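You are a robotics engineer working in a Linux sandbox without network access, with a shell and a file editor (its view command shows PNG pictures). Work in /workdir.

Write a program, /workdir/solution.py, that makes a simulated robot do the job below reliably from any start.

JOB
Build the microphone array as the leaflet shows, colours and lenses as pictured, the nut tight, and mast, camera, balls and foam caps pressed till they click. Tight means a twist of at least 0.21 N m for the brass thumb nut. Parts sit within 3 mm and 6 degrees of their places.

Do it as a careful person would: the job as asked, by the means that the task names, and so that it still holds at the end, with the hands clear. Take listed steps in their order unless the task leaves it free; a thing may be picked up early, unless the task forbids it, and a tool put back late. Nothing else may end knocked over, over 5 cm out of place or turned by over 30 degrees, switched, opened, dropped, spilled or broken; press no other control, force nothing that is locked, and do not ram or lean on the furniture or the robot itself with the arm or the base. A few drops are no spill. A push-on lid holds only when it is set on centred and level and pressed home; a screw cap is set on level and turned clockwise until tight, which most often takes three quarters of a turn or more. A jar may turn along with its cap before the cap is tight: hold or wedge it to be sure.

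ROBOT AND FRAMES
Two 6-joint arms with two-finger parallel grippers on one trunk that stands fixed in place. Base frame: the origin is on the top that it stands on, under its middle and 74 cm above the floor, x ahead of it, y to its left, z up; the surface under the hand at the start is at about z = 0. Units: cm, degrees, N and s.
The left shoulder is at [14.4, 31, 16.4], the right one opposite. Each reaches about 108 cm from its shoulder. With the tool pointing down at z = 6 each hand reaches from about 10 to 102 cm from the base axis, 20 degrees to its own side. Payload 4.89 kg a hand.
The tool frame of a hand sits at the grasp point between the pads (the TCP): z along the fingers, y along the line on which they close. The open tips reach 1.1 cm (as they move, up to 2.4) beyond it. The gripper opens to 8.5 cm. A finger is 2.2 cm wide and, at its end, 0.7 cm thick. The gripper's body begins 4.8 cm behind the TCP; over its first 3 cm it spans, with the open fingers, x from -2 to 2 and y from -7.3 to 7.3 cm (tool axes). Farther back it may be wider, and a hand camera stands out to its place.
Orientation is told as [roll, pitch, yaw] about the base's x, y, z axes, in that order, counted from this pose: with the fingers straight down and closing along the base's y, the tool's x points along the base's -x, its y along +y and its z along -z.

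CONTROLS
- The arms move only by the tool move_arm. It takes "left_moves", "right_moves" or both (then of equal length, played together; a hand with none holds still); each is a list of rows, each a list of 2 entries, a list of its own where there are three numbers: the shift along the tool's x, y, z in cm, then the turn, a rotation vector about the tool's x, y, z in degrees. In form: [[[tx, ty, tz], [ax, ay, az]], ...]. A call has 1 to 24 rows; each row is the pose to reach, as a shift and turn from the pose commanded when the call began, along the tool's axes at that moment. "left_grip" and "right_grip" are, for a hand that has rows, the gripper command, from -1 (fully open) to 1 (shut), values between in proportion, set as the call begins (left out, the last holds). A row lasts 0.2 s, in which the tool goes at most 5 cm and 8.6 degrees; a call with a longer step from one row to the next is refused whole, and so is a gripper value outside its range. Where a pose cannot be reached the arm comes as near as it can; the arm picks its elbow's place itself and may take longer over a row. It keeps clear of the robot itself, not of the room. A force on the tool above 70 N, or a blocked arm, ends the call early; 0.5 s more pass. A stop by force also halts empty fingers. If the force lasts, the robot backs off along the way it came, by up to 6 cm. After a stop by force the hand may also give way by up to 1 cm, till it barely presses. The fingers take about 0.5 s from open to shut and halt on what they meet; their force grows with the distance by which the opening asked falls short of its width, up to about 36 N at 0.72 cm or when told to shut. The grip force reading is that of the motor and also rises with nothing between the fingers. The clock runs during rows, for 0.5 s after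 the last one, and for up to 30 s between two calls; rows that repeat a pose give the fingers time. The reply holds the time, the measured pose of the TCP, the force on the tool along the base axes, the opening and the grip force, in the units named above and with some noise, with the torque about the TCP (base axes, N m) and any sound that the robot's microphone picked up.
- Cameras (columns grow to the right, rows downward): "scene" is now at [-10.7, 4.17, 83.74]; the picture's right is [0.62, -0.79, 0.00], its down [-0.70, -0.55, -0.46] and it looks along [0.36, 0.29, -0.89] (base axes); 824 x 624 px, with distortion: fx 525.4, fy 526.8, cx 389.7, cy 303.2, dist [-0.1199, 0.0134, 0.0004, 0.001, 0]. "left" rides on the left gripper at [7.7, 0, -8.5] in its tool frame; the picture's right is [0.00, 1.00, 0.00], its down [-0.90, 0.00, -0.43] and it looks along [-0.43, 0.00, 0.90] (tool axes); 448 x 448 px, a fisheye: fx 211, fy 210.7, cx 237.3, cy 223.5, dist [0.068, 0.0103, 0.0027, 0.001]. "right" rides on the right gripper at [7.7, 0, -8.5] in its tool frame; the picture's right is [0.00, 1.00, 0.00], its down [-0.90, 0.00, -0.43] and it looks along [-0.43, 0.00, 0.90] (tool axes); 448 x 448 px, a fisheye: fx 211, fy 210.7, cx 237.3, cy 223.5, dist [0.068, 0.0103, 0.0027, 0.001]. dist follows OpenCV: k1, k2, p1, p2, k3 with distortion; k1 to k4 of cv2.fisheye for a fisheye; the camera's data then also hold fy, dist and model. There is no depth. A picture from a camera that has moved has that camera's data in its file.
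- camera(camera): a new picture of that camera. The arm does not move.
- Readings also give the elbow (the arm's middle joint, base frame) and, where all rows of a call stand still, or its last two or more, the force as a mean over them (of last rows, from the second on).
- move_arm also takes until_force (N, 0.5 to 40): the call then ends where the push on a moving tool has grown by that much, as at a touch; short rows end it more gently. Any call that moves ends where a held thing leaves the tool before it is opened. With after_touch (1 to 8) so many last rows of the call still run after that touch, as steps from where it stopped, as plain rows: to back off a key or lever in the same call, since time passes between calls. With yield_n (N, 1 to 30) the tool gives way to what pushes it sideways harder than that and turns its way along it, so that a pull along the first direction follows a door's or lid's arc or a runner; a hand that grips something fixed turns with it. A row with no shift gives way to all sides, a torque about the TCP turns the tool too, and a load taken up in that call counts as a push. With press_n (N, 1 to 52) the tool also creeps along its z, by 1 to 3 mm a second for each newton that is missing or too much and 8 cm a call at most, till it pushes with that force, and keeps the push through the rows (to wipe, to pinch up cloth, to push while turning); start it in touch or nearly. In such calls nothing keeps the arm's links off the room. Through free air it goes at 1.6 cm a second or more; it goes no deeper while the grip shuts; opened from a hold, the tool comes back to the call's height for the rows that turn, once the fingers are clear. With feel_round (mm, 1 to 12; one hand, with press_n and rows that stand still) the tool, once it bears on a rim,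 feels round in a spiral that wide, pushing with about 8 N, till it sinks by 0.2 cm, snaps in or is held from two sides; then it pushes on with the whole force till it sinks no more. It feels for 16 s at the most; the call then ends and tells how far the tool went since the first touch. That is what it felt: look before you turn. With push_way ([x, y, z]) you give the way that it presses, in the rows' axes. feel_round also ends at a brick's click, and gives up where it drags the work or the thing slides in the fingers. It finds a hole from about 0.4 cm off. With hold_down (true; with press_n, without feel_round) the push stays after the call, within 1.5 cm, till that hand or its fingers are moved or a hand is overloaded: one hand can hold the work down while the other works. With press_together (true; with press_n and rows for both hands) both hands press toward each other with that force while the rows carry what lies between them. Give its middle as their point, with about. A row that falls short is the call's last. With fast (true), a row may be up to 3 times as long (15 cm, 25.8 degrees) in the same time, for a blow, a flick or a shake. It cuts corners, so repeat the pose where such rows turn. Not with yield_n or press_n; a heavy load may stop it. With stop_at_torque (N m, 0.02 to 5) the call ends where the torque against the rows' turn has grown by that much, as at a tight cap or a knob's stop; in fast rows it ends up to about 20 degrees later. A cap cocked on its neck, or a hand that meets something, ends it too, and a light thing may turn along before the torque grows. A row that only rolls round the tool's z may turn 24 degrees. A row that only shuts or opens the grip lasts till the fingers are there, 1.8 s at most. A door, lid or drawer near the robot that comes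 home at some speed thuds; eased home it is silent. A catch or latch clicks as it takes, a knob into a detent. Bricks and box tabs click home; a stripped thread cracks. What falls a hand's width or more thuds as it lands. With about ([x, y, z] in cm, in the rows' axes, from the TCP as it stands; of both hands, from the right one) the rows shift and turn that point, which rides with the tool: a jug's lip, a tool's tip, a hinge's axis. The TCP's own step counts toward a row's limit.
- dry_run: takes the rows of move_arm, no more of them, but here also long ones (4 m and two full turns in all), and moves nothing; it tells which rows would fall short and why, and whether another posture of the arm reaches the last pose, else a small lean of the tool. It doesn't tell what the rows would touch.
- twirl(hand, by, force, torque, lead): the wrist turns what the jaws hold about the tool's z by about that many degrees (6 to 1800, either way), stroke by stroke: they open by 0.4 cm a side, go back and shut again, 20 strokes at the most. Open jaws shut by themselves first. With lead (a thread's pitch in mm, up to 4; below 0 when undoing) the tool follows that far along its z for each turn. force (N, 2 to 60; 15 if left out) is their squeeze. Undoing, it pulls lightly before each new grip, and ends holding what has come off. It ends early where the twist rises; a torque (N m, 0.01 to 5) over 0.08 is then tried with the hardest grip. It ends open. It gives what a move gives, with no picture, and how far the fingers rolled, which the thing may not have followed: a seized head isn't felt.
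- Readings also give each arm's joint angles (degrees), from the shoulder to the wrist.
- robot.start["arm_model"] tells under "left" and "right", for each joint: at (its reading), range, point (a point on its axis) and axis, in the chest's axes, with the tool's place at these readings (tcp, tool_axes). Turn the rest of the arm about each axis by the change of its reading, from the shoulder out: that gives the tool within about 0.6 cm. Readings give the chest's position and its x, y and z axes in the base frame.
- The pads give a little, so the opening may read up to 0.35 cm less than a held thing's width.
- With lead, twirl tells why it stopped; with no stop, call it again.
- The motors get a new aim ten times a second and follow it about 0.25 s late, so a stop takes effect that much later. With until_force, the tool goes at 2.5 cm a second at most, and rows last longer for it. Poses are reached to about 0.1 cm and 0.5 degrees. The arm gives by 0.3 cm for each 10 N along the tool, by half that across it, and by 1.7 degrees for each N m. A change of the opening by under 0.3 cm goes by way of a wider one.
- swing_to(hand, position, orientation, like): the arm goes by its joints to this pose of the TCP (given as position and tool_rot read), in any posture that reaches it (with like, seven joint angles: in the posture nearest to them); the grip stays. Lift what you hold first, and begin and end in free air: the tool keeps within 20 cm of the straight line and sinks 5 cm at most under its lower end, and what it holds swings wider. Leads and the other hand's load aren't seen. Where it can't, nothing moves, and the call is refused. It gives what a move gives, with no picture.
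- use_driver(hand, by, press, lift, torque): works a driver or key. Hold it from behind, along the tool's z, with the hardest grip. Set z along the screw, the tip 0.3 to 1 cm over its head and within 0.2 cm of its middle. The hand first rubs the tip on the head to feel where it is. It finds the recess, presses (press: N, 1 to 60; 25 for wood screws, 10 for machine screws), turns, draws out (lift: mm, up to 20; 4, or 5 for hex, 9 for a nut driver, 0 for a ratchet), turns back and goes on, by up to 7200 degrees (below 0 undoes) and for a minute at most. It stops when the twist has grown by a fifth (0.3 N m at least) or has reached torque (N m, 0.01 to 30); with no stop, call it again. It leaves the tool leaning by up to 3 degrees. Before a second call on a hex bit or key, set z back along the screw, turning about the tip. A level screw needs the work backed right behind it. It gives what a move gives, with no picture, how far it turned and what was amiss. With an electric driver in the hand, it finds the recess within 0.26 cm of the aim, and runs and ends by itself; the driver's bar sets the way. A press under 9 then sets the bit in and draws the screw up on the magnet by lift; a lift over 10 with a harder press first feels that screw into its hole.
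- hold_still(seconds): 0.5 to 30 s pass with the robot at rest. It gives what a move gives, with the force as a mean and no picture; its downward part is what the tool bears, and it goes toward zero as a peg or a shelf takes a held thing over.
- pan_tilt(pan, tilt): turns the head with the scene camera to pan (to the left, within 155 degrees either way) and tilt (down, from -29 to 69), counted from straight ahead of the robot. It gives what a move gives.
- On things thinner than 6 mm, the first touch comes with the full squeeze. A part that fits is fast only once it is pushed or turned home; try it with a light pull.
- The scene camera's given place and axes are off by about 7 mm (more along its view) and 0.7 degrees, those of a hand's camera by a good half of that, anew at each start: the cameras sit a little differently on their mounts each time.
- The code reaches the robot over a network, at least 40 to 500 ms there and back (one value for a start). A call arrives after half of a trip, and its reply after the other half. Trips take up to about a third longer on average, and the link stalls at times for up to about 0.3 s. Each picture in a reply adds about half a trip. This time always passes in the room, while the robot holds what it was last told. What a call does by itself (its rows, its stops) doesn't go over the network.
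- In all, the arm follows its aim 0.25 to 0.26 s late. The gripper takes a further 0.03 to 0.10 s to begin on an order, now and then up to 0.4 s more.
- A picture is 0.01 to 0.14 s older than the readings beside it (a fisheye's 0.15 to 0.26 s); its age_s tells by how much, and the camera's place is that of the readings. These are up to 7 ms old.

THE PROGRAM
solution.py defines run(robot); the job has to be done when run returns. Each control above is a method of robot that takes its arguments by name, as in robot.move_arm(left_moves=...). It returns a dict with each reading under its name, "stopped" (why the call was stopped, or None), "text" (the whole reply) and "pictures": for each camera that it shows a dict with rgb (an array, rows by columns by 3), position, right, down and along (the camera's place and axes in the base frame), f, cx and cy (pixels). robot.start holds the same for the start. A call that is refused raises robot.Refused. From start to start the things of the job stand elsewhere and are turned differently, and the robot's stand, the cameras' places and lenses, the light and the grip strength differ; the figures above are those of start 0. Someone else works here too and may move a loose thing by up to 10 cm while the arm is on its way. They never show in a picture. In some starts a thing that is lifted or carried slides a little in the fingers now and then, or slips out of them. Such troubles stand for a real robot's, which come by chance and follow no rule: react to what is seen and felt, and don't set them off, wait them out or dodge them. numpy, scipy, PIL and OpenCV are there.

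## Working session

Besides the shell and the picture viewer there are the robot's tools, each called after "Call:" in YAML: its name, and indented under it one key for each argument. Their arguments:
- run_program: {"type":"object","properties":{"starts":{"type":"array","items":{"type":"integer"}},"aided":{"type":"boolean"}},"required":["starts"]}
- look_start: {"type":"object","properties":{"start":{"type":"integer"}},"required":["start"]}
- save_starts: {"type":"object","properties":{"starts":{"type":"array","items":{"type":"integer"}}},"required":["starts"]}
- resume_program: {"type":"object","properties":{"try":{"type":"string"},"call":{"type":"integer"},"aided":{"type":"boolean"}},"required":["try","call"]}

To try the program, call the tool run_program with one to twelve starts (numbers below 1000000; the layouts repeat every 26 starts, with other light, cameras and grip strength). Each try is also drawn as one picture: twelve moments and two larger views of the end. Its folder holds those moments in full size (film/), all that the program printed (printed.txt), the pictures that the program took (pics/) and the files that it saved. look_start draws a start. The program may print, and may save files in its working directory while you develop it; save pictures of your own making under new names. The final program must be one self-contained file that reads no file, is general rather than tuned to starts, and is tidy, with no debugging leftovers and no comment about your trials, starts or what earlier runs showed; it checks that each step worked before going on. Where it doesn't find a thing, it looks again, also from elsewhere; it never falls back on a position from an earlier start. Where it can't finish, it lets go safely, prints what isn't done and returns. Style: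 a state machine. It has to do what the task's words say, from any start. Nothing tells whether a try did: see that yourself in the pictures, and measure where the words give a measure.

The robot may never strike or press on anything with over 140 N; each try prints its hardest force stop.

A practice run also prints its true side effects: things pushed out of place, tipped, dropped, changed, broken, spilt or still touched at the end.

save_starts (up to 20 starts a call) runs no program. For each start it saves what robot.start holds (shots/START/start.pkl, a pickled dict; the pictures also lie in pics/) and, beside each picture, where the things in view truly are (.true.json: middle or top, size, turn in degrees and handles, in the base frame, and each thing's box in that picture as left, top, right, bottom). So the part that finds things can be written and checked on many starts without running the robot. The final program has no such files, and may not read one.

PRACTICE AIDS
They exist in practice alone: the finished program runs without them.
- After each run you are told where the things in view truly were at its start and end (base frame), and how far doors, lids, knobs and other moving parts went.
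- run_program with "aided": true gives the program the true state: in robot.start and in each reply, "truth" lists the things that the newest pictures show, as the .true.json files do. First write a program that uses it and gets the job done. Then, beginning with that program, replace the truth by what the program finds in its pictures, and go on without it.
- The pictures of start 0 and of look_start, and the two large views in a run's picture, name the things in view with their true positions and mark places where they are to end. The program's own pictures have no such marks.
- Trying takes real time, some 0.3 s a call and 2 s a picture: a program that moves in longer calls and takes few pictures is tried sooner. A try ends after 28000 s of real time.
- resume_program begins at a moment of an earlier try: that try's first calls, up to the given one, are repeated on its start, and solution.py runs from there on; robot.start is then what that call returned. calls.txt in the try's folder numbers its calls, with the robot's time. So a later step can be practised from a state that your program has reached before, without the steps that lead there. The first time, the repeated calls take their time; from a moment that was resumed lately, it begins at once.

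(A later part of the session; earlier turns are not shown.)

View /workdir/m.png

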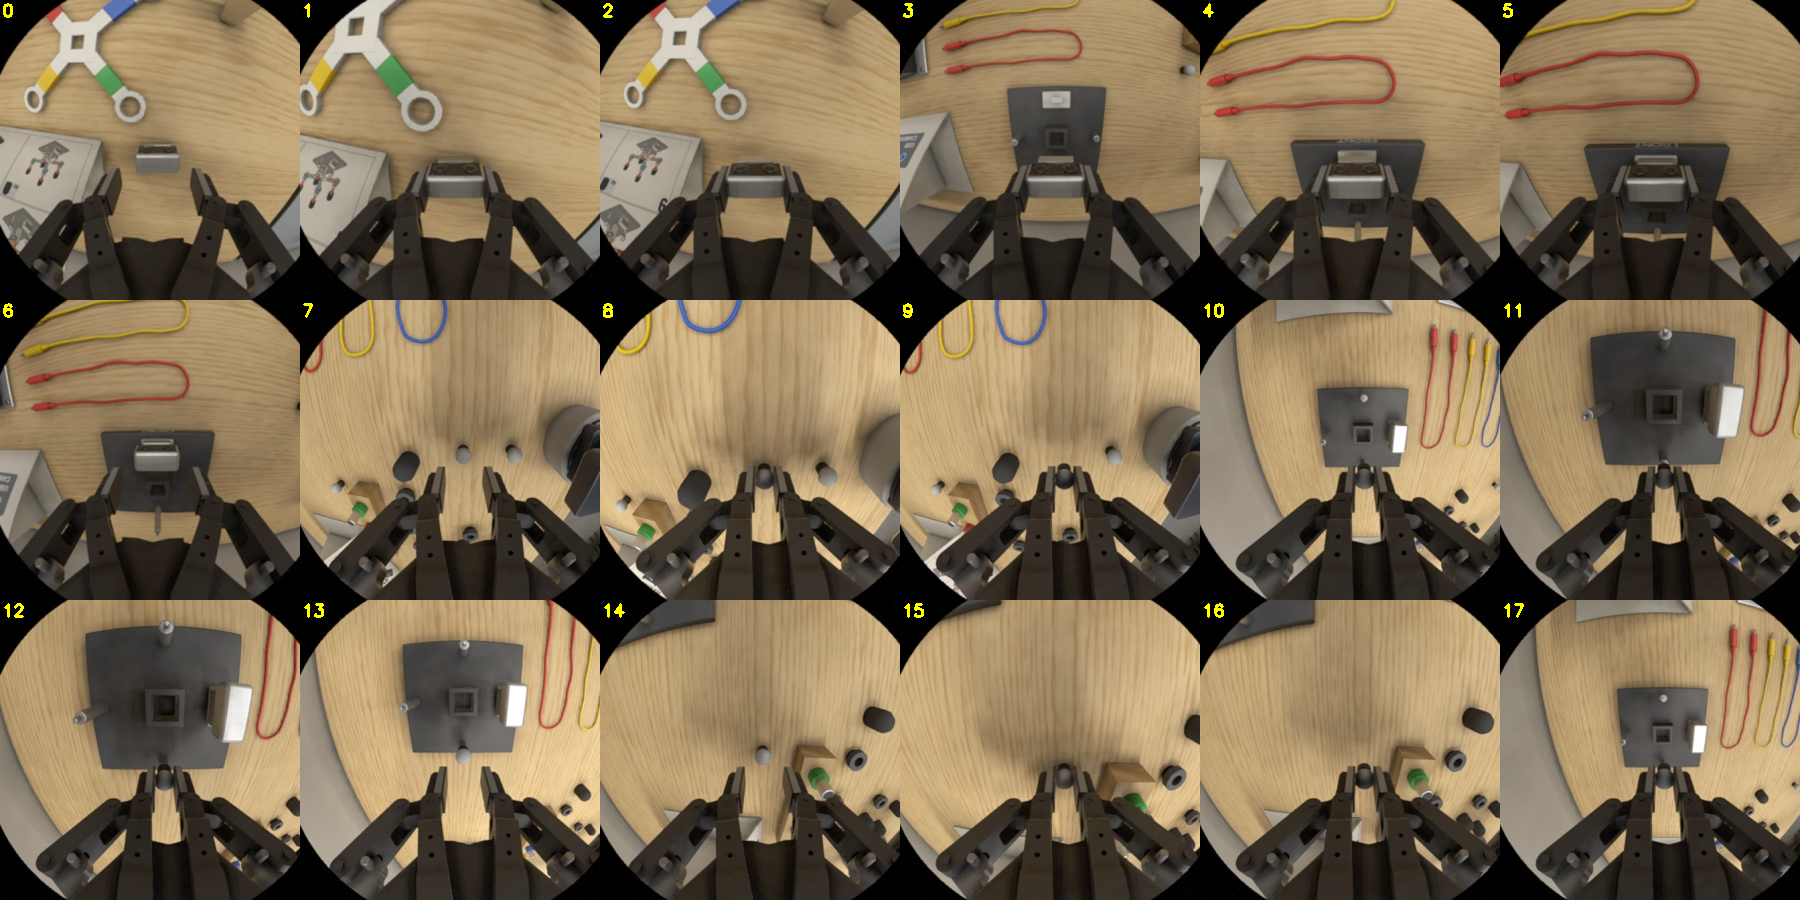

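```bash
cd /workdir; ls -la; ls src dev runs; cat mk.sh; wc -l src/* dev/*.py
```

```text
total 9328
drwxr-xr-x  9 agent agent    4096 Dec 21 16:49 .
drwxr-xr-x 22 root  root     4096 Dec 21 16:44 ..
drwxr-xr-x  2 agent agent    4096 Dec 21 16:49 __pycache__
drwxr-xr-x  2 agent agent    4096 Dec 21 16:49 dev
-rw-r--r--  1 agent agent 2458958 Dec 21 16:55 m.png
-rw-r--r--  1 agent agent 1019733 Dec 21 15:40 m1.png
-rw-r--r--  1 agent agent 1952475 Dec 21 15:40 m2.png
-rw-r--r--  1 agent agent 1672226 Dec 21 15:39 m3.png
-rw-r--r--  1 agent agent 2356774 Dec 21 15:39 m4.png
-rwxr-xr-x  1 agent agent     103 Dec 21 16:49 mk.sh
drwxr-xr-x  2 agent agent    4096 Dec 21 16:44 pics
drwxr-xr-x 10 agent agent    4096 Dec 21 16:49 runs
drwxr-xr-x 28 agent agent    4096 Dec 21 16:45 shots
-rw-r--r--  1 agent agent   32999 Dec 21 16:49 solution.py
drwxr-xr-x  2 agent agent    4096 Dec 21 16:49 src
drwxr-xr-x  3 agent agent    4096 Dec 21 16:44 start0
-rw-r--r--  1 agent agent     852 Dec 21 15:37 summ.py
dev:
arm.py
cal0.py
cal1.py
dbg.py
e1.py
e2.py
e3.py
e4.py
e5.py
e6.py
leaf0.png
leaf1.png
leaf10.png
leaf2.png
leaf3.png
leaf4.png
leaf5.png
leaf6.png
leaf7.png
leaf8.png
leaf9.png
lib.py
m0.npy
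show.py
t1.py
t2.py
t3.py
trial.py
use.py
x0_left.npy
x0_right.npy

runs:
002_start1
004_start0
005_start0
006_start0
007_start0
008_start0
009_start0
010_start0

src:
00_head.py
10_vision.py
20_calib.py
30_shapes.py
40_arm.py
#!/bin/bash
cd /workdir; cat src/*.py dev/dbg.py "$@" > solution.py; python3 -m py_compile solution.py
   11 src/00_head.py
  424 src/10_vision.py
   74 src/20_calib.py
   35 src/30_shapes.py
   86 src/40_arm.py
   36 dev/arm.py
   68 dev/cal0.py
    9 dev/cal1.py
   20 dev/dbg.py
   16 dev/e1.py
   40 dev/e2.py
   19 dev/e3.py
   27 dev/e4.py
   44 dev/e5.py
   20 dev/e6.py
   35 dev/lib.py
   10 dev/show.py
   24 dev/t1.py
   12 dev/t2.py
   41 dev/t3.py
   33 dev/trial.py
   39 dev/use.py
 1123 total
```

```bash
cd /workdir; cat src/00_head.py src/10_vision.py
```

```text
"""Builds the microphone array of the leaflet with two arms and their hand cameras."""

import dataclasses
import functools
import itertools

import cv2
import numpy as np
from scipy import ndimage, optimize
from scipy.spatial.transform import Rotation

# ---------------------------------------------------------------- poses

DOWN = np.diag([-1.0, 1.0, -1.0])
UP = np.array([0.0, 0.0, 1.0])


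def turn(vector):
    """Rotation matrix of a rotation vector in degrees."""
    return Rotation.from_rotvec(vector, degrees=True).as_matrix()


def wrap(angle, period=360.0):
    return (angle + period / 2) % period - period / 2


def heading(angle):
    return np.array([np.cos(np.radians(angle)), np.sin(np.radians(angle)), 0.0])


def unit(vectors):
    return vectors / (np.linalg.norm(vectors, axis=-1, keepdims=True) + 1e-12)


class Pose:
    """A place in cm and a rotation matrix; a * b chains two poses."""

    def __init__(self, place=(0, 0, 0), axes=None):
        self.p = np.array(place, float)
        self.R = np.eye(3) if axes is None else np.array(axes, float)

    def __mul__(self, other):
        return Pose(self.p + self.R @ other.p, self.R @ other.R)

    def inverse(self):
        return Pose(-self.R.T @ self.p, self.R.T)

    def apply(self, points):
        return np.asarray(points, float) @ self.R.T + self.p

    def shifted(self, shift):
        return Pose(self.p + shift, self.R)

    def nudged(self, change):
        """Shifted by change[:3] and turned about its own place by change[3:], in outer axes."""
        return Pose(self.p + change[:3], turn(change[3:]) @ self.R)

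    def gap(self, other):
        """The change that nudges this pose onto the other."""
        return np.r_[other.p - self.p, Rotation.from_matrix(other.R @ self.R.T).as_rotvec(degrees=True)]

    @property
    def yaw(self):
        return np.degrees(np.arctan2(-self.R[0, 1], self.R[1, 1]))

    @property
    def tilt(self):
        return np.degrees(np.arccos(np.clip(self.R[2, 2], -1, 1)))


def standing(place, yaw=0.0):
    """Pose of an upright thing."""
    return Pose(place, turn([0, 0, yaw]))


def pointing_down(place, yaw=0.0):
    """Pose of a tool with its fingers straight down."""
    return Pose(place, turn([0, 0, yaw]) @ DOWN)


# ---------------------------------------------------------------- solids


class Box:
    """A box between two heights, turned about the vertical."""

    def __init__(self, length, width, low, high, at=(0, 0), yaw=0.0):
        self.pose = standing((at[0], at[1], (low + high) / 2), yaw)
        self.half = np.array([length, width, high - low]) / 2

    def holds(self, points, margin=0.0):
        return (np.abs((points - self.pose.p) @ self.pose.R) < self.half + margin).all(-1)

    def creases(self, spacing):
        points, tangents = [], []
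        for axis in range(3):
            count = max(2, int(round(2 * self.half[axis] / spacing)))
            for signs in itertools.product((-1, 1), repeat=2):
                line = np.tile(np.insert(np.array(signs, float), axis, 0), (count, 1))
                line[:, axis] = (np.arange(count) + 0.5) / count * 1.8 - 0.9
                points.append(self.pose.apply(line * self.half))
                tangents.append(np.tile(self.pose.R[:, axis], (count, 1)))
        return np.concatenate(points), np.concatenate(tangents)

    def limbs(self, eye, spacing):
        return np.zeros((0, 3)), np.zeros((0, 3))


class RoundedBox(Box):
    """An unturned box whose edges are rounded, so that only its outline shows."""

    def __init__(self, length, width, low, high, rounding):
        super().__init__(length, width, low, high)
        self.rounding, self.core = rounding, self.half - rounding

    def holds(self, points, margin=0.0):
        beyond = np.maximum(np.abs(points - self.pose.p) - self.core, 0)
        return np.linalg.norm(beyond, axis=-1) < self.rounding + margin

    def creases(self, spacing):
        return np.zeros((0, 3)), np.zeros((0, 3))

    def limbs(self, eye, spacing):
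        points, tangents = super().creases(spacing)
        spine = np.clip(points - self.pose.p, -self.core, self.core)
        outward = np.sign(spine) * (1 - np.abs(tangents))
        normals = unit(np.cross(tangents, eye - points))
        normals *= np.sign((normals * outward).sum(1, keepdims=True))
        grazed = (normals * outward > -0.05).all(1)
        return (self.pose.p + spine + self.rounding * normals)[grazed], tangents[grazed]


class Lathe:
    """A solid of revolution from its (radius, height) corners, lowest first."""

    def __init__(self, corners, at=(0, 0)):
        self.radii, heights = np.array(corners, float).T
        self.heights = heights + 1e-4 * np.arange(len(heights))
        self.middle = np.array([at[0], at[1], 0.0])

    def holds(self, points, margin=0.0):
        x, y, z = np.moveaxis(points - self.middle, -1, 0)
        within = (z > self.heights[0] - margin) & (z < self.heights[-1] + margin)
        return within & (np.hypot(x, y) < np.interp(z, self.heights, self.radii) + margin)

    def creases(self, spacing):
        points, tangents = [], []
        for radius, height in zip(self.radii, self.heights):
            count = max(10, int(round(2 * np.pi * radius / spacing)))
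            angle = (np.arange(count) + 0.5) * 2 * np.pi / count
            points.append(np.c_[radius * np.cos(angle), radius * np.sin(angle), np.full(count, height)])
            tangents.append(np.c_[-np.sin(angle), np.cos(angle), np.zeros(count)])
        return np.concatenate(points) + self.middle, np.concatenate(tangents)

    def limbs(self, eye, spacing):
        x, y, z = eye - self.middle
        points, tangents = [np.zeros((0, 3))], [np.zeros((0, 3))]
        for r0, r1, h0, h1 in zip(self.radii, self.radii[1:], self.heights, self.heights[1:]):
            if h1 - h0 < 0.05:
                continue
            cosine = (r0 + (r1 - r0) / (h1 - h0) * (z - h0)) / (np.hypot(x, y) + 1e-9)
            if abs(cosine) >= 1:
                continue
            count = max(1, int(round((h1 - h0) / spacing)))
            for angle in np.arctan2(y, x) + np.array([-1, 1]) * np.arccos(cosine):
                low, high = (np.array([r * np.cos(angle), r * np.sin(angle), h]) for r, h in ((r0, h0), (r1, h1)))
                points.append(low + np.outer((np.arange(count) + 0.5) / count, high - low))
                tangents.append(np.tile(unit(high - low), (count, 1)))
        return np.concatenate(points) + self.middle, np.concatenate(tangents)


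class Sphere:
    def __init__(self, radius, height):
        self.radius, self.middle = radius, np.array([0.0, 0.0, height])

    def holds(self, points, margin=0.0):
        return np.linalg.norm(points - self.middle, axis=-1) < self.radius + margin

    def creases(self, spacing):
        return np.zeros((0, 3)), np.zeros((0, 3))

    def limbs(self, eye, spacing):
        way = eye - self.middle
        sine = self.radius / np.linalg.norm(way)
        first = unit(np.cross(way, [0.3, 0.5, 0.1]))
        second = np.cross(unit(way), first)
        angle = np.arange(0, 2 * np.pi, spacing / self.radius)[:, None]
        ring = np.cos(angle) * first + np.sin(angle) * second
        points = self.middle + self.radius * (sine * unit(way) + np.sqrt(1 - sine**2) * ring)
        return points, np.cross(unit(way), ring)


def rod(diameter, low, high, at=(0, 0)):
    return Lathe([(diameter / 2, low), (diameter / 2, high)], at)


class Shape:
    """Solids less holes, with the edges that an eye can see of them."""

    def __init__(self, solids, holes=(), spacing=0.2):
        self.solids, self.holes, self.spacing = solids, holes, spacing
        lines = [piece.creases(spacing) for piece in (*solids, *holes)]
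        points, tangents = (np.concatenate(part) for part in zip(*lines))
        outlines = [solid.limbs(eye, spacing)[0] for solid in solids for eye in 50 * np.eye(3)]
        self.hull = np.concatenate([points, *outlines])
        self.reach = np.linalg.norm(np.ptp(self.hull, axis=0))
        first = unit(np.cross(tangents, [0.13, 0.29, 0.95]))
        second = np.cross(tangents, first)
        angle = np.linspace(0, 2 * np.pi, 24, endpoint=False)[:, None, None]
        filled = self.holds(points + 0.04 * (np.cos(angle) * first + np.sin(angle) * second)).mean(0)
        self.sharp = (filled > 0.1) & (filled < 0.9) & (np.abs(filled - 0.5) > 0.03)
        self.points, self.tangents = points, tangents

    def holds(self, points, margin=0.0):
        inside = np.zeros(points.shape[:-1], bool)
        for solid in self.solids:
            inside |= solid.holds(points, margin)
        for hole in self.holes:
            inside &= ~hole.holds(points, -margin + 1e-3)
        return inside

    def hides(self, points, eye, margin=-0.02):
        """Whether the shape lies between each point and the eye."""
        steps = np.geomspace(0.06, self.reach, 36)[:, None, None]
        return self.holds(points + steps * unit(eye - points), margin).any(0)

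    def edges(self, eye):
        lines = [(self.points[self.sharp], self.tangents[self.sharp])]
        lines += [solid.limbs(eye, self.spacing) for solid in self.solids]
        points, tangents = (np.concatenate(part) for part in zip(*lines))
        seen = ~self.hides(points, eye) & (np.abs((tangents * unit(eye - points)).sum(1)) < 0.97)
        return points[seen], tangents[seen]


# ---------------------------------------------------------------- the gripper and its camera

FULL_OPENING = 8.5
LENS = np.array([7.7, 0.0, -8.5])


def tip_reach(opening):
    """How far the fingertips stand beyond the TCP."""
    return np.sqrt(5.75**2 - (opening / 2 - 0.56) ** 2) - 3.3


def finger_blocks(opening):
    """Corners of convex blocks that enclose the fingers and their links, in the tool frame."""
    inner, tip = opening / 2, tip_reach(opening)
    blocks = []
    for side in (-1, 1):
        for half, outline in (
            (1.1, [(inner, tip), (inner + 0.7, tip), (inner + 1.3, tip - 3.3), (inner, tip - 3.8)]),
            (1.4, [(inner, tip - 3.6), (inner + 1.3, tip - 3.2), (inner + 3.2, tip - 4.8), (inner + 3.2, tip - 5.6)]),
            (2.0, [(inner, tip - 4.2), (inner + 1.3, tip - 4.2), (0.6, -8.0), (2.0, -8.0)]),
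            (1.4, [(inner + 2.0, tip - 5.0), (inner + 3.2, tip - 5.0), (7.0, -8.8), (5.0, -8.8)]),
        ):
            blocks.append(np.array([(x, side * y, z) for x in (-half, half) for y, z in outline]))
    return blocks


class View:
    """A picture of a hand camera, with the camera's pose corrected by its measured mounting."""

    def __init__(self, picture, mounting, tool, opening):
        self.picture, self.opening = picture, opening
        axes = np.stack([picture["right"], picture["down"], picture["along"]], 1)
        self.told = Pose(picture["position"], Rotation.from_matrix(axes).as_matrix())
        self.tool = tool
        self.focal = np.array([picture["f"], picture["fy"]])
        self.centre = np.array([picture["cx"], picture["cy"]])
        self.bend = np.r_[1.0, picture["dist"]][::-1]
        self.rgb = cv2.GaussianBlur(np.asarray(picture["rgb"], np.float32), (0, 0), 0.7)
        self.remount(mounting)

    def remount(self, mounting):
        self.camera = self.told * Pose().nudged(mounting)
        self.eye = self.camera.p
        self.__dict__.pop("clear", None)

    def project(self, points):
        local = (np.asarray(points, float) - self.eye) @ self.camera.R
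        off_axis = np.hypot(local[..., 0], local[..., 1]) + 1e-9
        angle = np.arctan2(off_axis, local[..., 2])
        scale = angle * np.polyval(self.bend, angle**2) / off_axis
        return local[..., :2] * scale[..., None] * self.focal + self.centre

    def rays(self, pixels):
        offset = (np.asarray(pixels, float) - self.centre) / self.focal
        bent = np.linalg.norm(offset, axis=-1, keepdims=True) + 1e-9
        angles = np.linspace(0, 1.6, 400)
        angle = np.interp(bent, angles * np.polyval(self.bend, angles**2), angles)
        return np.concatenate([offset / bent * np.sin(angle), np.cos(angle)], -1) @ self.camera.R.T

    def on_plane(self, pixels, height=0.0):
        rays = self.rays(pixels)
        return self.eye + rays * (height - self.eye[2]) / np.minimum(rays[..., 2:], -1e-3)

    @staticmethod
    def sample(image, pixels):
        """Values of an image at a two-dimensional array of pixels; zero outside of it."""
        return cv2.remap(image, pixels.astype(np.float32), None, cv2.INTER_LINEAR)

    def clear(self):
        """One where the picture shows the room, zero on the gripper and outside the lens."""
        mask = np.zeros(self.rgb.shape[:2], np.uint8)
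        cv2.circle(mask, tuple(int(c) for c in self.centre), int(1.12 * self.focal[0]), 1, -1)
        mask[int(self.project(self.tool.apply([2.0, 0, -5.2]))[1]) :] = 0
        for block in finger_blocks(self.opening):
            between = (block[:, None] + block[None]).reshape(-1, 3) / 2
            outline = cv2.convexHull(self.project(self.tool.apply(between)).round().astype(np.int32))
            cv2.fillConvexPoly(mask, outline, 0)
        return cv2.erode(mask, np.ones((5, 5), np.uint8), borderValue=0).astype(np.float32)

    def tones(self):
        return Tones(self)

    def sees(self, points):
        return self.sample(self.clear, self.project(points)[None])[0] > 0.9


def ramp(value, low, high):
    return np.clip((value - low) / (high - low), 0, 1).astype(np.float32)


class Tones:
    """For each pixel, how much it looks like the table or like one of the parts' colours.

    Colours are counted from the table's own, which takes out the camera's cast and exposure.
    """

    def __init__(self, view):
        logs = np.log(view.rgb + 6)
        light = logs.mean(-1)
        warm, green = logs[..., 0] - logs[..., 2], logs[..., 1] - (logs[..., 0] + logs[..., 2]) / 2
        usable = view.clear > 0
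        table = usable & (warm > 0.25) & (warm < 1.1) & (light > np.percentile(light[usable], 95) - 0.7)
        if table.sum() < 500:
            table = usable
        self.light, self.warm, self.green = (x - np.median(x[table]) for x in (light, warm, green))
        off_colour = np.maximum(np.abs(self.warm - 0.03) / 0.27, np.abs(self.green) / 0.12)
        self.wood = ramp(off_colour, 1.2, 0.8) * ramp(self.light, -0.9, -0.7)


# ---------------------------------------------------------------- fitting shapes to pictures

SLIDE, SLIDE_TURN, ANY_WAY = (0, 1), (0, 1, 5), (0, 1, 2, 3, 4, 5)
PROBE_STEP = 0.5


class Probes:
    """Contrast across a shape's edges in one view, and how each edge moves with the shape."""

    def __init__(self, view, shape, pose, span, screens=()):
        points, tangents = shape.edges(pose.inverse().apply(view.eye))
        points, tangents = pose.apply(points), tangents @ pose.R.T
        seen = view.sees(points) if len(points) else np.zeros(0, bool)
        for screen, place in screens:
            seen &= ~screen.hides(place.inverse().apply(points), place.inverse().apply(view.eye), 0.08)
        self.points, tangents = points[seen], tangents[seen]
        self.offsets = np.arange(-span, span + 0.01, PROBE_STEP)
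        self.pixels = view.project(self.points)
        along = unit(view.project(self.points + 0.01 * tangents) - self.pixels)
        self.normals = along[:, ::-1] * [1, -1]
        moved = view.project(self.points + 0.01 * np.eye(3)[:, None]) - self.pixels
        by_shift = (moved * self.normals).sum(-1).T / 0.01
        self.rates = np.c_[by_shift, np.radians(np.cross(self.points - pose.p, by_shift))]
        self.contrast = np.zeros((0, len(self.offsets)))
        if len(self.points):
            stations = np.arange(-span - PROBE_STEP, span + PROBE_STEP + 0.01, PROBE_STEP)
            line = self.pixels[:, None] + stations[:, None] * self.normals[:, None]
            colour = np.sqrt(sum(view.sample(view.rgb, line + s * along[:, None]) for s in (-1, 0, 1)) / 3 + 60)
            self.contrast = np.linalg.norm(colour[:, 2:] - colour[:, :-2], axis=-1) / (2 * PROBE_STEP)
            self.contrast *= view.sample(view.clear, line[:, 1:-1]) > 0.5

    def peaks(self):
        """Offset in pixels and strength of the edge nearest to each probe's middle."""
        level = self.contrast
        crest = (level[:, 1:-1] >= level[:, :-2]) & (level[:, 1:-1] > level[:, 2:])
        merit = crest * level[:, 1:-1] * np.exp(-((self.offsets[1:-1] / self.offsets[-1] * 1.5) ** 2))
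        rows, best = np.arange(len(level)), merit.argmax(1) + 1
        before, top, after = (level[rows, best + step] for step in (-1, 0, 1))
        fine = np.clip(0.5 * (after - before) / np.maximum(2 * top - before - after, 1e-6), -0.5, 0.5)
        return self.offsets[best] + fine * PROBE_STEP, top * (merit.max(1) > 0)


@dataclasses.dataclass
class Fit:
    pose: Pose
    support: float
    count: int


def fit_shape(views, shape, pose, free, search=0.6, swing=0.0, screens=(), basis=None):
    """Move a shape until its edges lie on those in the views.

    free lists the shifts (0 to 2) and turns (3 to 5) that may change, counted along basis.
    The first search covers that many cm and degrees. support is the share of edges that were met.
    """
    ways = np.kron(np.eye(2), np.eye(3) if basis is None else basis)[:, list(free)]
    if search:
        nearest = min(np.linalg.norm(view.eye - pose.p) for view in views)
        span = np.ceil(min(30, 240 * (1.5 * search + np.radians(swing) * shape.reach / 2) / nearest))
        probes = [Probes(view, shape, pose, span, screens) for view in views]
        contrast = np.concatenate([probe.contrast for probe in probes])
        if len(contrast) < 8:
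            return Fit(pose, 0.0, 0)
        contrast = ndimage.gaussian_filter1d(np.tanh(contrast / 0.8), 1.0, axis=1)
        rates = np.concatenate([probe.rates for probe in probes]) @ ways
        limits = [search if index < 3 else swing for index in free]
        levels = max(3, min(25, int(6000 ** (1 / max(1, np.count_nonzero(limits))))) | 1)
        grid = np.array(list(itertools.product(*(np.linspace(-1, 1, levels) * l if l else [0] for l in limits))))
        pick = np.arange(0, len(rates), 1 + len(rates) // 500)
        column = np.clip(np.rint((grid @ rates[pick].T + span) / PROBE_STEP), 0, contrast.shape[1] - 1).astype(int)
        pose = pose.nudged(ways @ grid[contrast[pick, column].sum(1).argmax()])
    support, count = 0.0, 0
    for span, scatter in ((3.5, 1.5), (2.5, 0.9), (2.0, 0.7), (2.0, 0.7)):
        probes = [Probes(view, shape, pose, span, screens) for view in views]
        count = sum(len(probe.points) for probe in probes)
        if count < 8:
            return Fit(pose, 0.0, count)
        offsets, strength = (np.concatenate(part) for part in zip(*(p.peaks() for p in probes if len(p.points))))
        rates = np.concatenate([probe.rates for probe in probes]) @ ways
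        stiffness = np.diag([4.0 if index < 3 else 0.02 for index in free])
        change = np.zeros(len(free))
        for _ in range(5):
            miss = offsets - rates @ change
            weight = np.tanh(strength / 0.6) ** 2 / (1 + (miss / scatter) ** 2) ** 2
            change = np.linalg.solve((rates.T * weight) @ rates + stiffness, (rates.T * weight) @ offsets)
        pose = pose.nudged(ways @ change)
        support = float(np.mean((strength > 0.15) & (np.abs(miss) < 1.0)))
    return Fit(pose, support, count)
```

```bash
cd /workdir; cat src/20_calib.py src/30_shapes.py src/40_arm.py
```

```text
# ---------------------------------------------------------------- calibrating a hand camera on the table's grain


def grid_points(corner, shape, cell, height=0.0):
    """Points of a level grid whose rows run along x and whose columns run along y."""
    x, y = np.meshgrid(np.arange(shape[0]), np.arange(shape[1]), indexing="ij")
    return np.stack([corner[0] + x * cell, corner[1] + y * cell, np.full(x.shape, height)], -1)


def grain_matches(views, span):
    """Pairs of pixels, in two views each, that show the same patch of the table."""
    cell, half = 0.125, 18
    eyes = np.array([view.eye[:2] for view in views])
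    corner = eyes.min(0) - 14
    points = grid_points(corner, ((np.ptp(eyes, axis=0) + 28) / cell).astype(int), cell)
    maps = []
    for view in views:
        pixels = view.project(points)
        grey = np.log(view.sample(view.rgb, pixels)[..., 1:].sum(-1) + 10)
        grain = cv2.GaussianBlur(grey, (0, 0), 0.8) - cv2.GaussianBlur(grey, (0, 0), 5)
        bare = (view.sample(view.tones.wood * view.clear, pixels) > 0.5).astype(np.uint8)
        bare &= np.linalg.norm(points[..., :2] - view.eye[:2], axis=-1) < 1.1 * view.eye[2]
        maps.append((grain, cv2.erode(bare, np.ones((2 * half + 7,) * 2, np.uint8), borderValue=0)))
    matches, wide = [], half + span
    for first, second in itertools.combinations(range(len(views)), 2):
        shared = (maps[first][1] & maps[second][1])[wide:-wide:half, wide:-wide:half]
        spots = np.argwhere(shared) * half + wide
        for row, col in spots[:: 1 + len(spots) // 60]:
            patch = maps[first][0][row - half : row + half + 1, col - half : col + half + 1]
            area = maps[second][0][row - wide : row + wide + 1, col - wide : col + wide + 1]
            likeness = cv2.matchTemplate(area, patch, cv2.TM_CCOEFF_NORMED)
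            peak = np.array(np.unravel_index(likeness.argmax(), likeness.shape))
            if likeness.max() < 0.55 or peak.min() < 1 or peak.max() > 2 * span - 1:
                continue
            c = likeness[peak[0] - 1 : peak[0] + 2, peak[1] - 1 : peak[1] + 2].astype(float)
            skew = (c[0, 2] + c[2, 0] - c[0, 0] - c[2, 2]) / 4
            curve = np.array([[2 * c[1, 1] - c[0, 1] - c[2, 1], skew], [skew, 2 * c[1, 1] - c[1, 0] - c[1, 2]]])
            if np.linalg.det(curve) < 1e-9:
                continue
            fine = np.linalg.solve(curve, [c[2, 1] - c[0, 1], c[1, 2] - c[1, 0]]) / 2
            if np.abs(fine).max() < 1.5:
                spot = points[row, col]
                twin = spot + np.r_[(peak - span + fine) * cell, 0]
                trust = np.linalg.cholesky(curve / np.trace(curve)).T
                matches.append(((first, second), (views[first].project(spot), views[second].project(twin)), trust))
    return matches


def calibrate(views, mounting):
    """The mounting error under which the table looks the same in all views, and the misfit left in cm."""
    misfit = np.inf
    for span, scatter in ((13, 0.08), (6, 0.03), (3, 0.02)):
        for view in views:
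            view.remount(mounting)
        matches = grain_matches(views, span)
        if len(matches) < 40:
            return mounting, np.inf
        which, pixels, trust = (np.array(part) for part in zip(*matches))
        local = views[0].rays(pixels) @ views[0].camera.R

        def misses(guess):
            cameras = [view.told * Pose().nudged(guess) for view in views]
            eyes = np.array([camera.p for camera in cameras])[which]
            rays = np.einsum("nkij,nkj->nki", np.array([camera.R for camera in cameras])[which], local)
            spots = eyes[..., :2] - rays[..., :2] * eyes[..., 2:] / rays[..., 2:]
            return np.r_[np.einsum("nij,nj->ni", trust, spots[:, 0] - spots[:, 1]).ravel(), 0.01 * guess]

        solved = optimize.least_squares(misses, mounting, loss="cauchy", f_scale=scatter)
        mounting, misfit = solved.x, float(np.median(np.linalg.norm(solved.fun[:-6].reshape(-1, 2), axis=1)))
    for view in views:
        view.remount(mounting)
    return mounting, misfit


# ---------------------------------------------------------------- the kit

PLATE_TOP = 1.2
POSTS = (((-6.0, 0.0), 3.2), ((6.0, 0.0), 4.6), ((0.0, 6.0), 6.0))
SHOE = (0.0, -5.55)
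RINGS = {"red": (-6.58, -6.58), "yellow": (6.58, -6.58), "green": (6.58, 6.58), "blue": (-6.58, 6.58)}

BASE = Shape(
    [
        Box(15, 15, 0, PLATE_TOP),
        Box(3.2, 3.2, PLATE_TOP, 3.4),
        Box(4.0, 2.2, PLATE_TOP, 1.65, SHOE),
        Box(1.55, 0.9, 1.65, 2.4, SHOE),
        *(rod(1.0, PLATE_TOP, top, at) for at, top in POSTS),
        *(rod(0.4, top, top + 0.65, at) for at, top in POSTS),
    ],
    [Box(2.2, 2.2, PLATE_TOP, 3.4)],
    spacing=0.3,
)
CAMERA = Shape([Box(3.2, 2.1, 0, 0.7), RoundedBox(4.75, 2.2, 0.85, 3.4, 0.25), Box(4.15, 0.2, 1.1, 3.1, (0, -1.03))])
BALL = Shape([rod(1.3, 0, 1.1), Sphere(0.95, 1.75)], spacing=0.12)
MAST = Shape([Box(2, 2, 0, 8.45), Box(1.42, 1.42, 8.45, 9.15), rod(0.76, 9.15, 10.55)])
CROSS = Shape(
    [Box(4.2, 4.2, 0, 0.8), *(Box(16, 1.8, 0, 0.8, yaw=yaw) for yaw in (-45, 45))]
    + [rod(3.34, 0, 0.8, at) for at in RINGS.values()],
    [Box(1.5, 1.5, 0, 0.8)] + [rod(2.3, 0, 0.8, at) for at in RINGS.values()],
    spacing=0.3,
)
NUT = Shape([Lathe([(0.95, 0), (0.95, 0.55), (1.47, 0.55), (1.47, 1.5)])], [rod(1.1, 0, 1.5)], spacing=0.15)
MOUNT = Shape([Lathe([(1.0, 0), (1.11, 0.2), (1.11, 0.9), (1.5, 0.9), (1.5, 1.8)])], [rod(1.48, 0, 1.8)], spacing=0.15)
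MIC_HEAD = Shape([Lathe([(1.09, 2.9), (1.09, 4.2), (0.69, 4.2), (0.69, 6.2)])], spacing=0.15)
MIC = Shape([rod(1.38, 0, 2.9), *MIC_HEAD.solids], spacing=0.15)
CAP = Shape([rod(2.82, 0, 2.33), Sphere(1.42, 2.33)], spacing=0.15)


# ---------------------------------------------------------------- the arms

STILL = [[0.0, 0.0, 0.0], [0.0, 0.0, 0.0]]


class Trouble(Exception):
    """A step did not work out."""


class Arm:
    """One arm: straight moves from its measured pose, the gripper and the hand camera."""

    def __init__(self, robot, side, readings):
        self.robot, self.side, self.readings = robot, side, readings
        self.mounting = np.zeros(6)

    def reading(self, name):
        return self.readings[f"{self.side}_{name}"]

    @property
    def pose(self):
        angles = Rotation.from_euler("xyz", self.reading("tool_rot"), degrees=True)
        return Pose(self.reading("position"), angles.as_matrix() @ DOWN)

    @property
    def opening(self):
        return self.reading("grip_width")

    @property
    def force(self):
        return np.array(self.reading("contact_force"), float)

    def call(self, control, **arguments):
        reply = getattr(self.robot, control)(**arguments)
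        self.readings.update(reply)
        return reply

    def play(self, rows, opening=None, **options):
        options[f"{self.side}_moves"] = rows
        if opening is not None:
            options[f"{self.side}_grip"] = float(np.clip(1 - 2 * opening / FULL_OPENING, -1, 1))
        return self.call("move_arm", **options)

    def row(self, goal):
        return np.reshape(Pose().gap(self.pose.inverse() * goal), (2, 3)).tolist()

    def line(self, goal, step):
        """Rows along the straight way to a pose, gently begun and ended."""
        shift, twist = np.array(self.row(goal))
        count = int(np.ceil(max(np.linalg.norm(shift) / step, np.linalg.norm(twist) / 8.0, 1e-6)))
        shares = np.arange(1, count + 1) / count
        if count > 2:
            shares = np.r_[0.5, np.arange(1.5, count), count] / count
        return [[(shift * share).tolist(), (twist * share).tolist()] for share in shares]

    def go(self, goal, step=4.5, opening=None, **options):
        while True:
            rows = self.line(goal, step)
            reply = self.play(rows[:24], opening, **options)
            if len(rows) <= 24 or reply["stopped"] or "out of reach" in reply["text"]:
                return reply

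    def shift(self, shift, step=2.0, **options):
        """Move straight without correcting the tool's turn."""
        return self.go(self.pose.shifted(shift), step, **options)

    def align(self, goal, slack=0.04):
        """Take out what is left between the measured pose and the goal."""
        for _ in range(4):
            gap = self.pose.gap(goal)
            if np.linalg.norm(gap[:3]) < slack and np.linalg.norm(gap[3:]) < 0.3:
                break
            self.play(self.line(goal, 1.0) + [self.row(goal)] * 2)

    def set_opening(self, opening):
        return self.play([STILL], opening)

    def rest(self, seconds=0.6):
        return self.call("hold_still", seconds=seconds)

    def look(self):
        self.rest()
        picture = self.call("camera", camera=self.side)["pictures"][self.side]
        return View(picture, self.mounting, self.pose, self.opening)
```

```bash
cd /workdir; cat dev/dbg.py dev/trial.py dev/e6.py dev/use.py dev/show.py
```

```text
import pickle
_LOG=[]
_look=Arm.look
def _look2(self):
    v=_look(self)
    rec=dict(side=self.side,pic=v.picture,mount=self.mounting.copy(),tool=(v.tool.p,v.tool.R),opening=v.opening,t=self.readings['t'],truth=self.readings.get('truth'))
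    _LOG.append(1); v.n=len(_LOG)-1
    rec['pic']=dict(rec['pic']); rec['pic']['rgb']=cv2.imencode('.jpg',np.ascontiguousarray(rec['pic']['rgb']),[1,97,cv2.IMWRITE_JPEG_SAMPLING_FACTOR,cv2.IMWRITE_JPEG_SAMPLING_FACTOR_444])[1]
    with open('views.pkl','ab') as f: pickle.dump(rec,f)
    return v
Arm.look=_look2
np.set_printoptions(precision=2,suppress=True,linewidth=200)
def say(a,tag=''):
    l=a.readings; h=a.side
    extra=[x for x in l['text'].split('\n') if not x.startswith(('left_','right_','chest','head','t:','left joints','right joints','pictures','truth'))]
    print(f"[{len(_LOG)}]",tag,'t',l['t'],l[h+'_position'],l[h+'_tool_rot'],'F',l[h+'_contact_force'],'M',l[h+'_moment'],'w',l[h+'_grip_width'],l[h+'_finger_force'],extra)
def ps(p): return f"{p.p} yaw {p.yaw:.2f} tilt {p.tilt:.2f}"
def truth(a,*names):
    for t in a.readings.get('truth') or []:
        if any(n in t['name'] for n in names): print('    TRUTH',t['name'],t['centre'],t['yaw'],t['tilt'],t['foot_top_z'])
ML=np.array([0.40,0.03,-0.10,-0.44,-0.30,0.19]); MR=np.array([-0.44,-0.05,-0.13,-0.28,-0.04,0.14])
def arms(robot):
    rd=dict(robot.start); L,R=Arm(robot,'left',rd),Arm(robot,'right',rd); L.mounting,R.mounting=ML,MR
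    return L,R
def over(A,p,yaw,z=22,**k):
    A.go(Pose([*A.pose.p[:2],max(z,A.pose.p[2])],A.pose.R)); g=pointing_down([p[0],p[1],z],yaw)
    if abs(wrap(yaw-A.pose.yaw))>100: A.go(pointing_down(A.pose.p,(yaw+A.pose.yaw)/2))
    A.go(g,**k)
def pick(A,shape,pose,width,tipz,yaw,free=SLIDE,rel=None,margin=1.6,z=22,hover=4):
    zz=pose.p[2]+tipz+tip_reach(width)
    over(A,pose.p,yaw,z=z,opening=width+margin); A.go(pointing_down([*pose.p[:2],zz+hover],yaw))
    v=A.look(); f=fit_shape([v],shape,pose,free,0.5,4); print('seen',ps(f.pose),f.support,'view',v.n); pose=f.pose
    if rel is not None: yaw=pose.yaw+rel
    g=pointing_down([*pose.p[:2],zz],yaw); A.align(g.shifted([0,0,hover])); A.go(g,1.0,until_force=8); A.align(g); say(A,'at grasp')
    A.set_opening(0); say(A,'gripped')
    v=A.look(); f=fit_shape([v],shape,pose,free,0.3,2); hold=A.pose.inverse()*f.pose; print('hold',hold.p,f.support,'view',v.n)
    A.shift([0,0,4],1.0); say(A,'lifted'); v=A.look()
    f=fit_shape([v],shape,A.pose*hold,(0,2,4),0.3,2,basis=A.pose.R); print('hold2',(A.pose*hold).gap(f.pose),f.support,'view',v.n)
    return hold
def probe(A,seat,hold,start,n,dz=0.1,fmax=40):
    g=seat*hold.inverse(); A.go(g.shifted([0,0,start+1.0]),2); A.align(g.shifted([0,0,start])); v=A.look(); say(A,'above')
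    for i in range(n):
        A.play([[[0,0,dz],[0,0,0]]]*3); print('   h %.2f'%((A.pose*hold).p[2]-seat.p[2]),(A.pose*hold).p[:2]-seat.p[:2],end=' '); say(A)
        if A.force[2]>fmax: break
    A.look()
def release(A,width):
    A.shift([0,0,max(0,A.force[2]-3)*0.03]); say(A,'eased')
    A.set_opening(width+1.2); A.shift([0,0,5],1.5); A.look()
def seebase(A,shape,pose,yaws,z=17,free=SLIDE_TURN):
    vs=[]
    for y in yaws:
        over(A,pose.p+5*heading(y),y,z=z,opening=8.5); vs.append(A.look())
    f=fit_shape(vs,shape,pose,free,0.6,3); print('fit',ps(f.pose),f.support,[ps(fit_shape([v],shape,f.pose,SLIDE_TURN,0).pose) for v in vs]); return f.pose
def run(robot):
    L,R=arms(robot)
    R.go(pointing_down([35,-45,45],0))
    for p,y in (([-5,85,45],120),([25,75,30],40),([38,70,22],10)): L.go(pointing_down(p,y))
    cam=standing([38.3,70.4,0],-81)
    hold=pick(L,CAMERA,cam,4.8,1.1,9,SLIDE_TURN,90)
    over(L,[33,45],0,24); over(L,[36,5],0,24); over(L,[50,-14],0,14)
    v=L.look(); f=fit_shape([v],BASE,standing([50,-14,0],-90),SLIDE_TURN,0.6,3,screens=[(CAMERA,L.pose*hold)]); base=f.pose; print('base',ps(base),f.support)
    probe(L,base*standing([*SHOE,1.65]),hold,1.1,25); truth(L,'camera','base')
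    release(L,4.8); truth(L,'camera','base')
    over(L,[36,5],0,24); over(L,[33,45],0,24)
    for p,b,y in zip(([15.7,1.7,0],[37.4,8.4,0],[9.6,1.7,0]),POSTS,(90,90,180)):
        if p[0]<12:
            print(robot.dry_run(right_moves=[R.row(pointing_down([9.6,1.7,20],170)),R.row(pointing_down([9.6,1.7,3.3],170))])['text']); break
        hold=pick(R,BALL,standing(p),1.9,1.0,y)
        over(R,[50,-14],90,16)
        v=R.look(); f=fit_shape([v],BASE,base,SLIDE_TURN,0.6,3,screens=[(BALL,R.pose*hold)]); base=f.pose; print('base',ps(base),f.support)
        seat=standing(base.apply([*b[0],b[1]])); seat=Pose(seat.p,(R.pose*hold).R)
        probe(R,seat,hold,1.0,25); truth(R,'ball')
        release(R,1.9); truth(R,'ball')
import sys,glob,pickle,json,time
sys.path.insert(0,'/workdir')
for f in sorted(glob.glob('/workdir/src/*.py')): exec(compile(open(f).read(),f,'exec'))
from dev.show import mont
np.set_printoptions(precision=2,suppress=True,linewidth=200)
def oldviews(run,idx,mount=np.zeros(6)):
    log=pickle.load(open(glob.glob(f'/workdir/runs/{run:03d}_*/log.pkl')[0],'rb'))
    if idx is None: idx=range(len(log))
    return [View(log[i][2],mount,Pose(*log[i][3]),log[i][4]) for i in idx]
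def overlay(v,items,centre=None,r=45,size=448,g=0.7,flip=False,screens=()):
    if centre is None:
        sh,po=items[0]; centre=po.apply((sh.hull.min(0)+sh.hull.max(0))/2)
    c=v.project(centre); k=size/(2*r)
    M=np.array([[k,0,size/2-k*c[0]],[0,k,size/2-k*c[1]]])
    im=cv2.warpAffine(np.ascontiguousarray(v.picture['rgb']),M,(size,size),flags=cv2.INTER_CUBIC)
    im=(255*(im/255.)**g).astype(np.uint8)
    for sh,po in items:
        pr=Probes(v,sh,po,2,screens)
        for u in pr.pixels@M[:,:2].T+M[:,2]: cv2.circle(im,(int(u[0]*4),int(u[1]*4)),5,(255,0,0),-1,cv2.LINE_AA,2)
    return im[::-1,::-1] if flip else im
def views(run):
    out=[]
    with open(glob.glob(f'/workdir/runs/{run:03d}_*/views.pkl')[0],'rb') as f:
        while True:
            try: r=pickle.load(f)
            except EOFError: break
            out.append(r)
    return out
def mk(r,mount=None):
    p=dict(r['pic']); p['rgb']=cv2.imdecode(p['rgb'],1)
    v=View(p,r['mount'] if mount is None else mount,Pose(*r['tool']),r['opening']); v.rec=r; return v
def raw(r,n=None,size=448):
    im=cv2.imdecode(r['pic']['rgb'],1)
    if size!=448: im=cv2.resize(im,(size,size),interpolation=cv2.INTER_AREA)
    if n is not None: cv2.putText(im,str(n),(2,16),0,0.55,(255,255,0),2)
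    return im
def sheet(run,idx=None,n=6,size=300,g=0.75):
    V=views(run); idx=range(len(V)) if idx is None else idx
    mont([raw(V[i],i,size) for i in idx if i<len(V)],n,g=g)
import sys; sys.path.insert(0,'/workdir')
from dev.lib import *
def mont(ims,n,out='/workdir/m.png',g=1.0):
    ims=[np.ascontiguousarray(i[:,:,::-1]) for i in ims]
    h=max(i.shape[0] for i in ims); w=max(i.shape[1] for i in ims)
    ims=[cv2.copyMakeBorder(i,0,h-i.shape[0],0,w-i.shape[1],cv2.BORDER_CONSTANT) for i in ims]
    while len(ims)%n: ims.append(ims[0]*0)
    m=np.vstack([np.hstack(ims[i:i+n]) for i in range(0,len(ims),n)])
    if g!=1: m=(255*(m/255.)**g).astype(np.uint8)
    cv2.imwrite(out,m)
```

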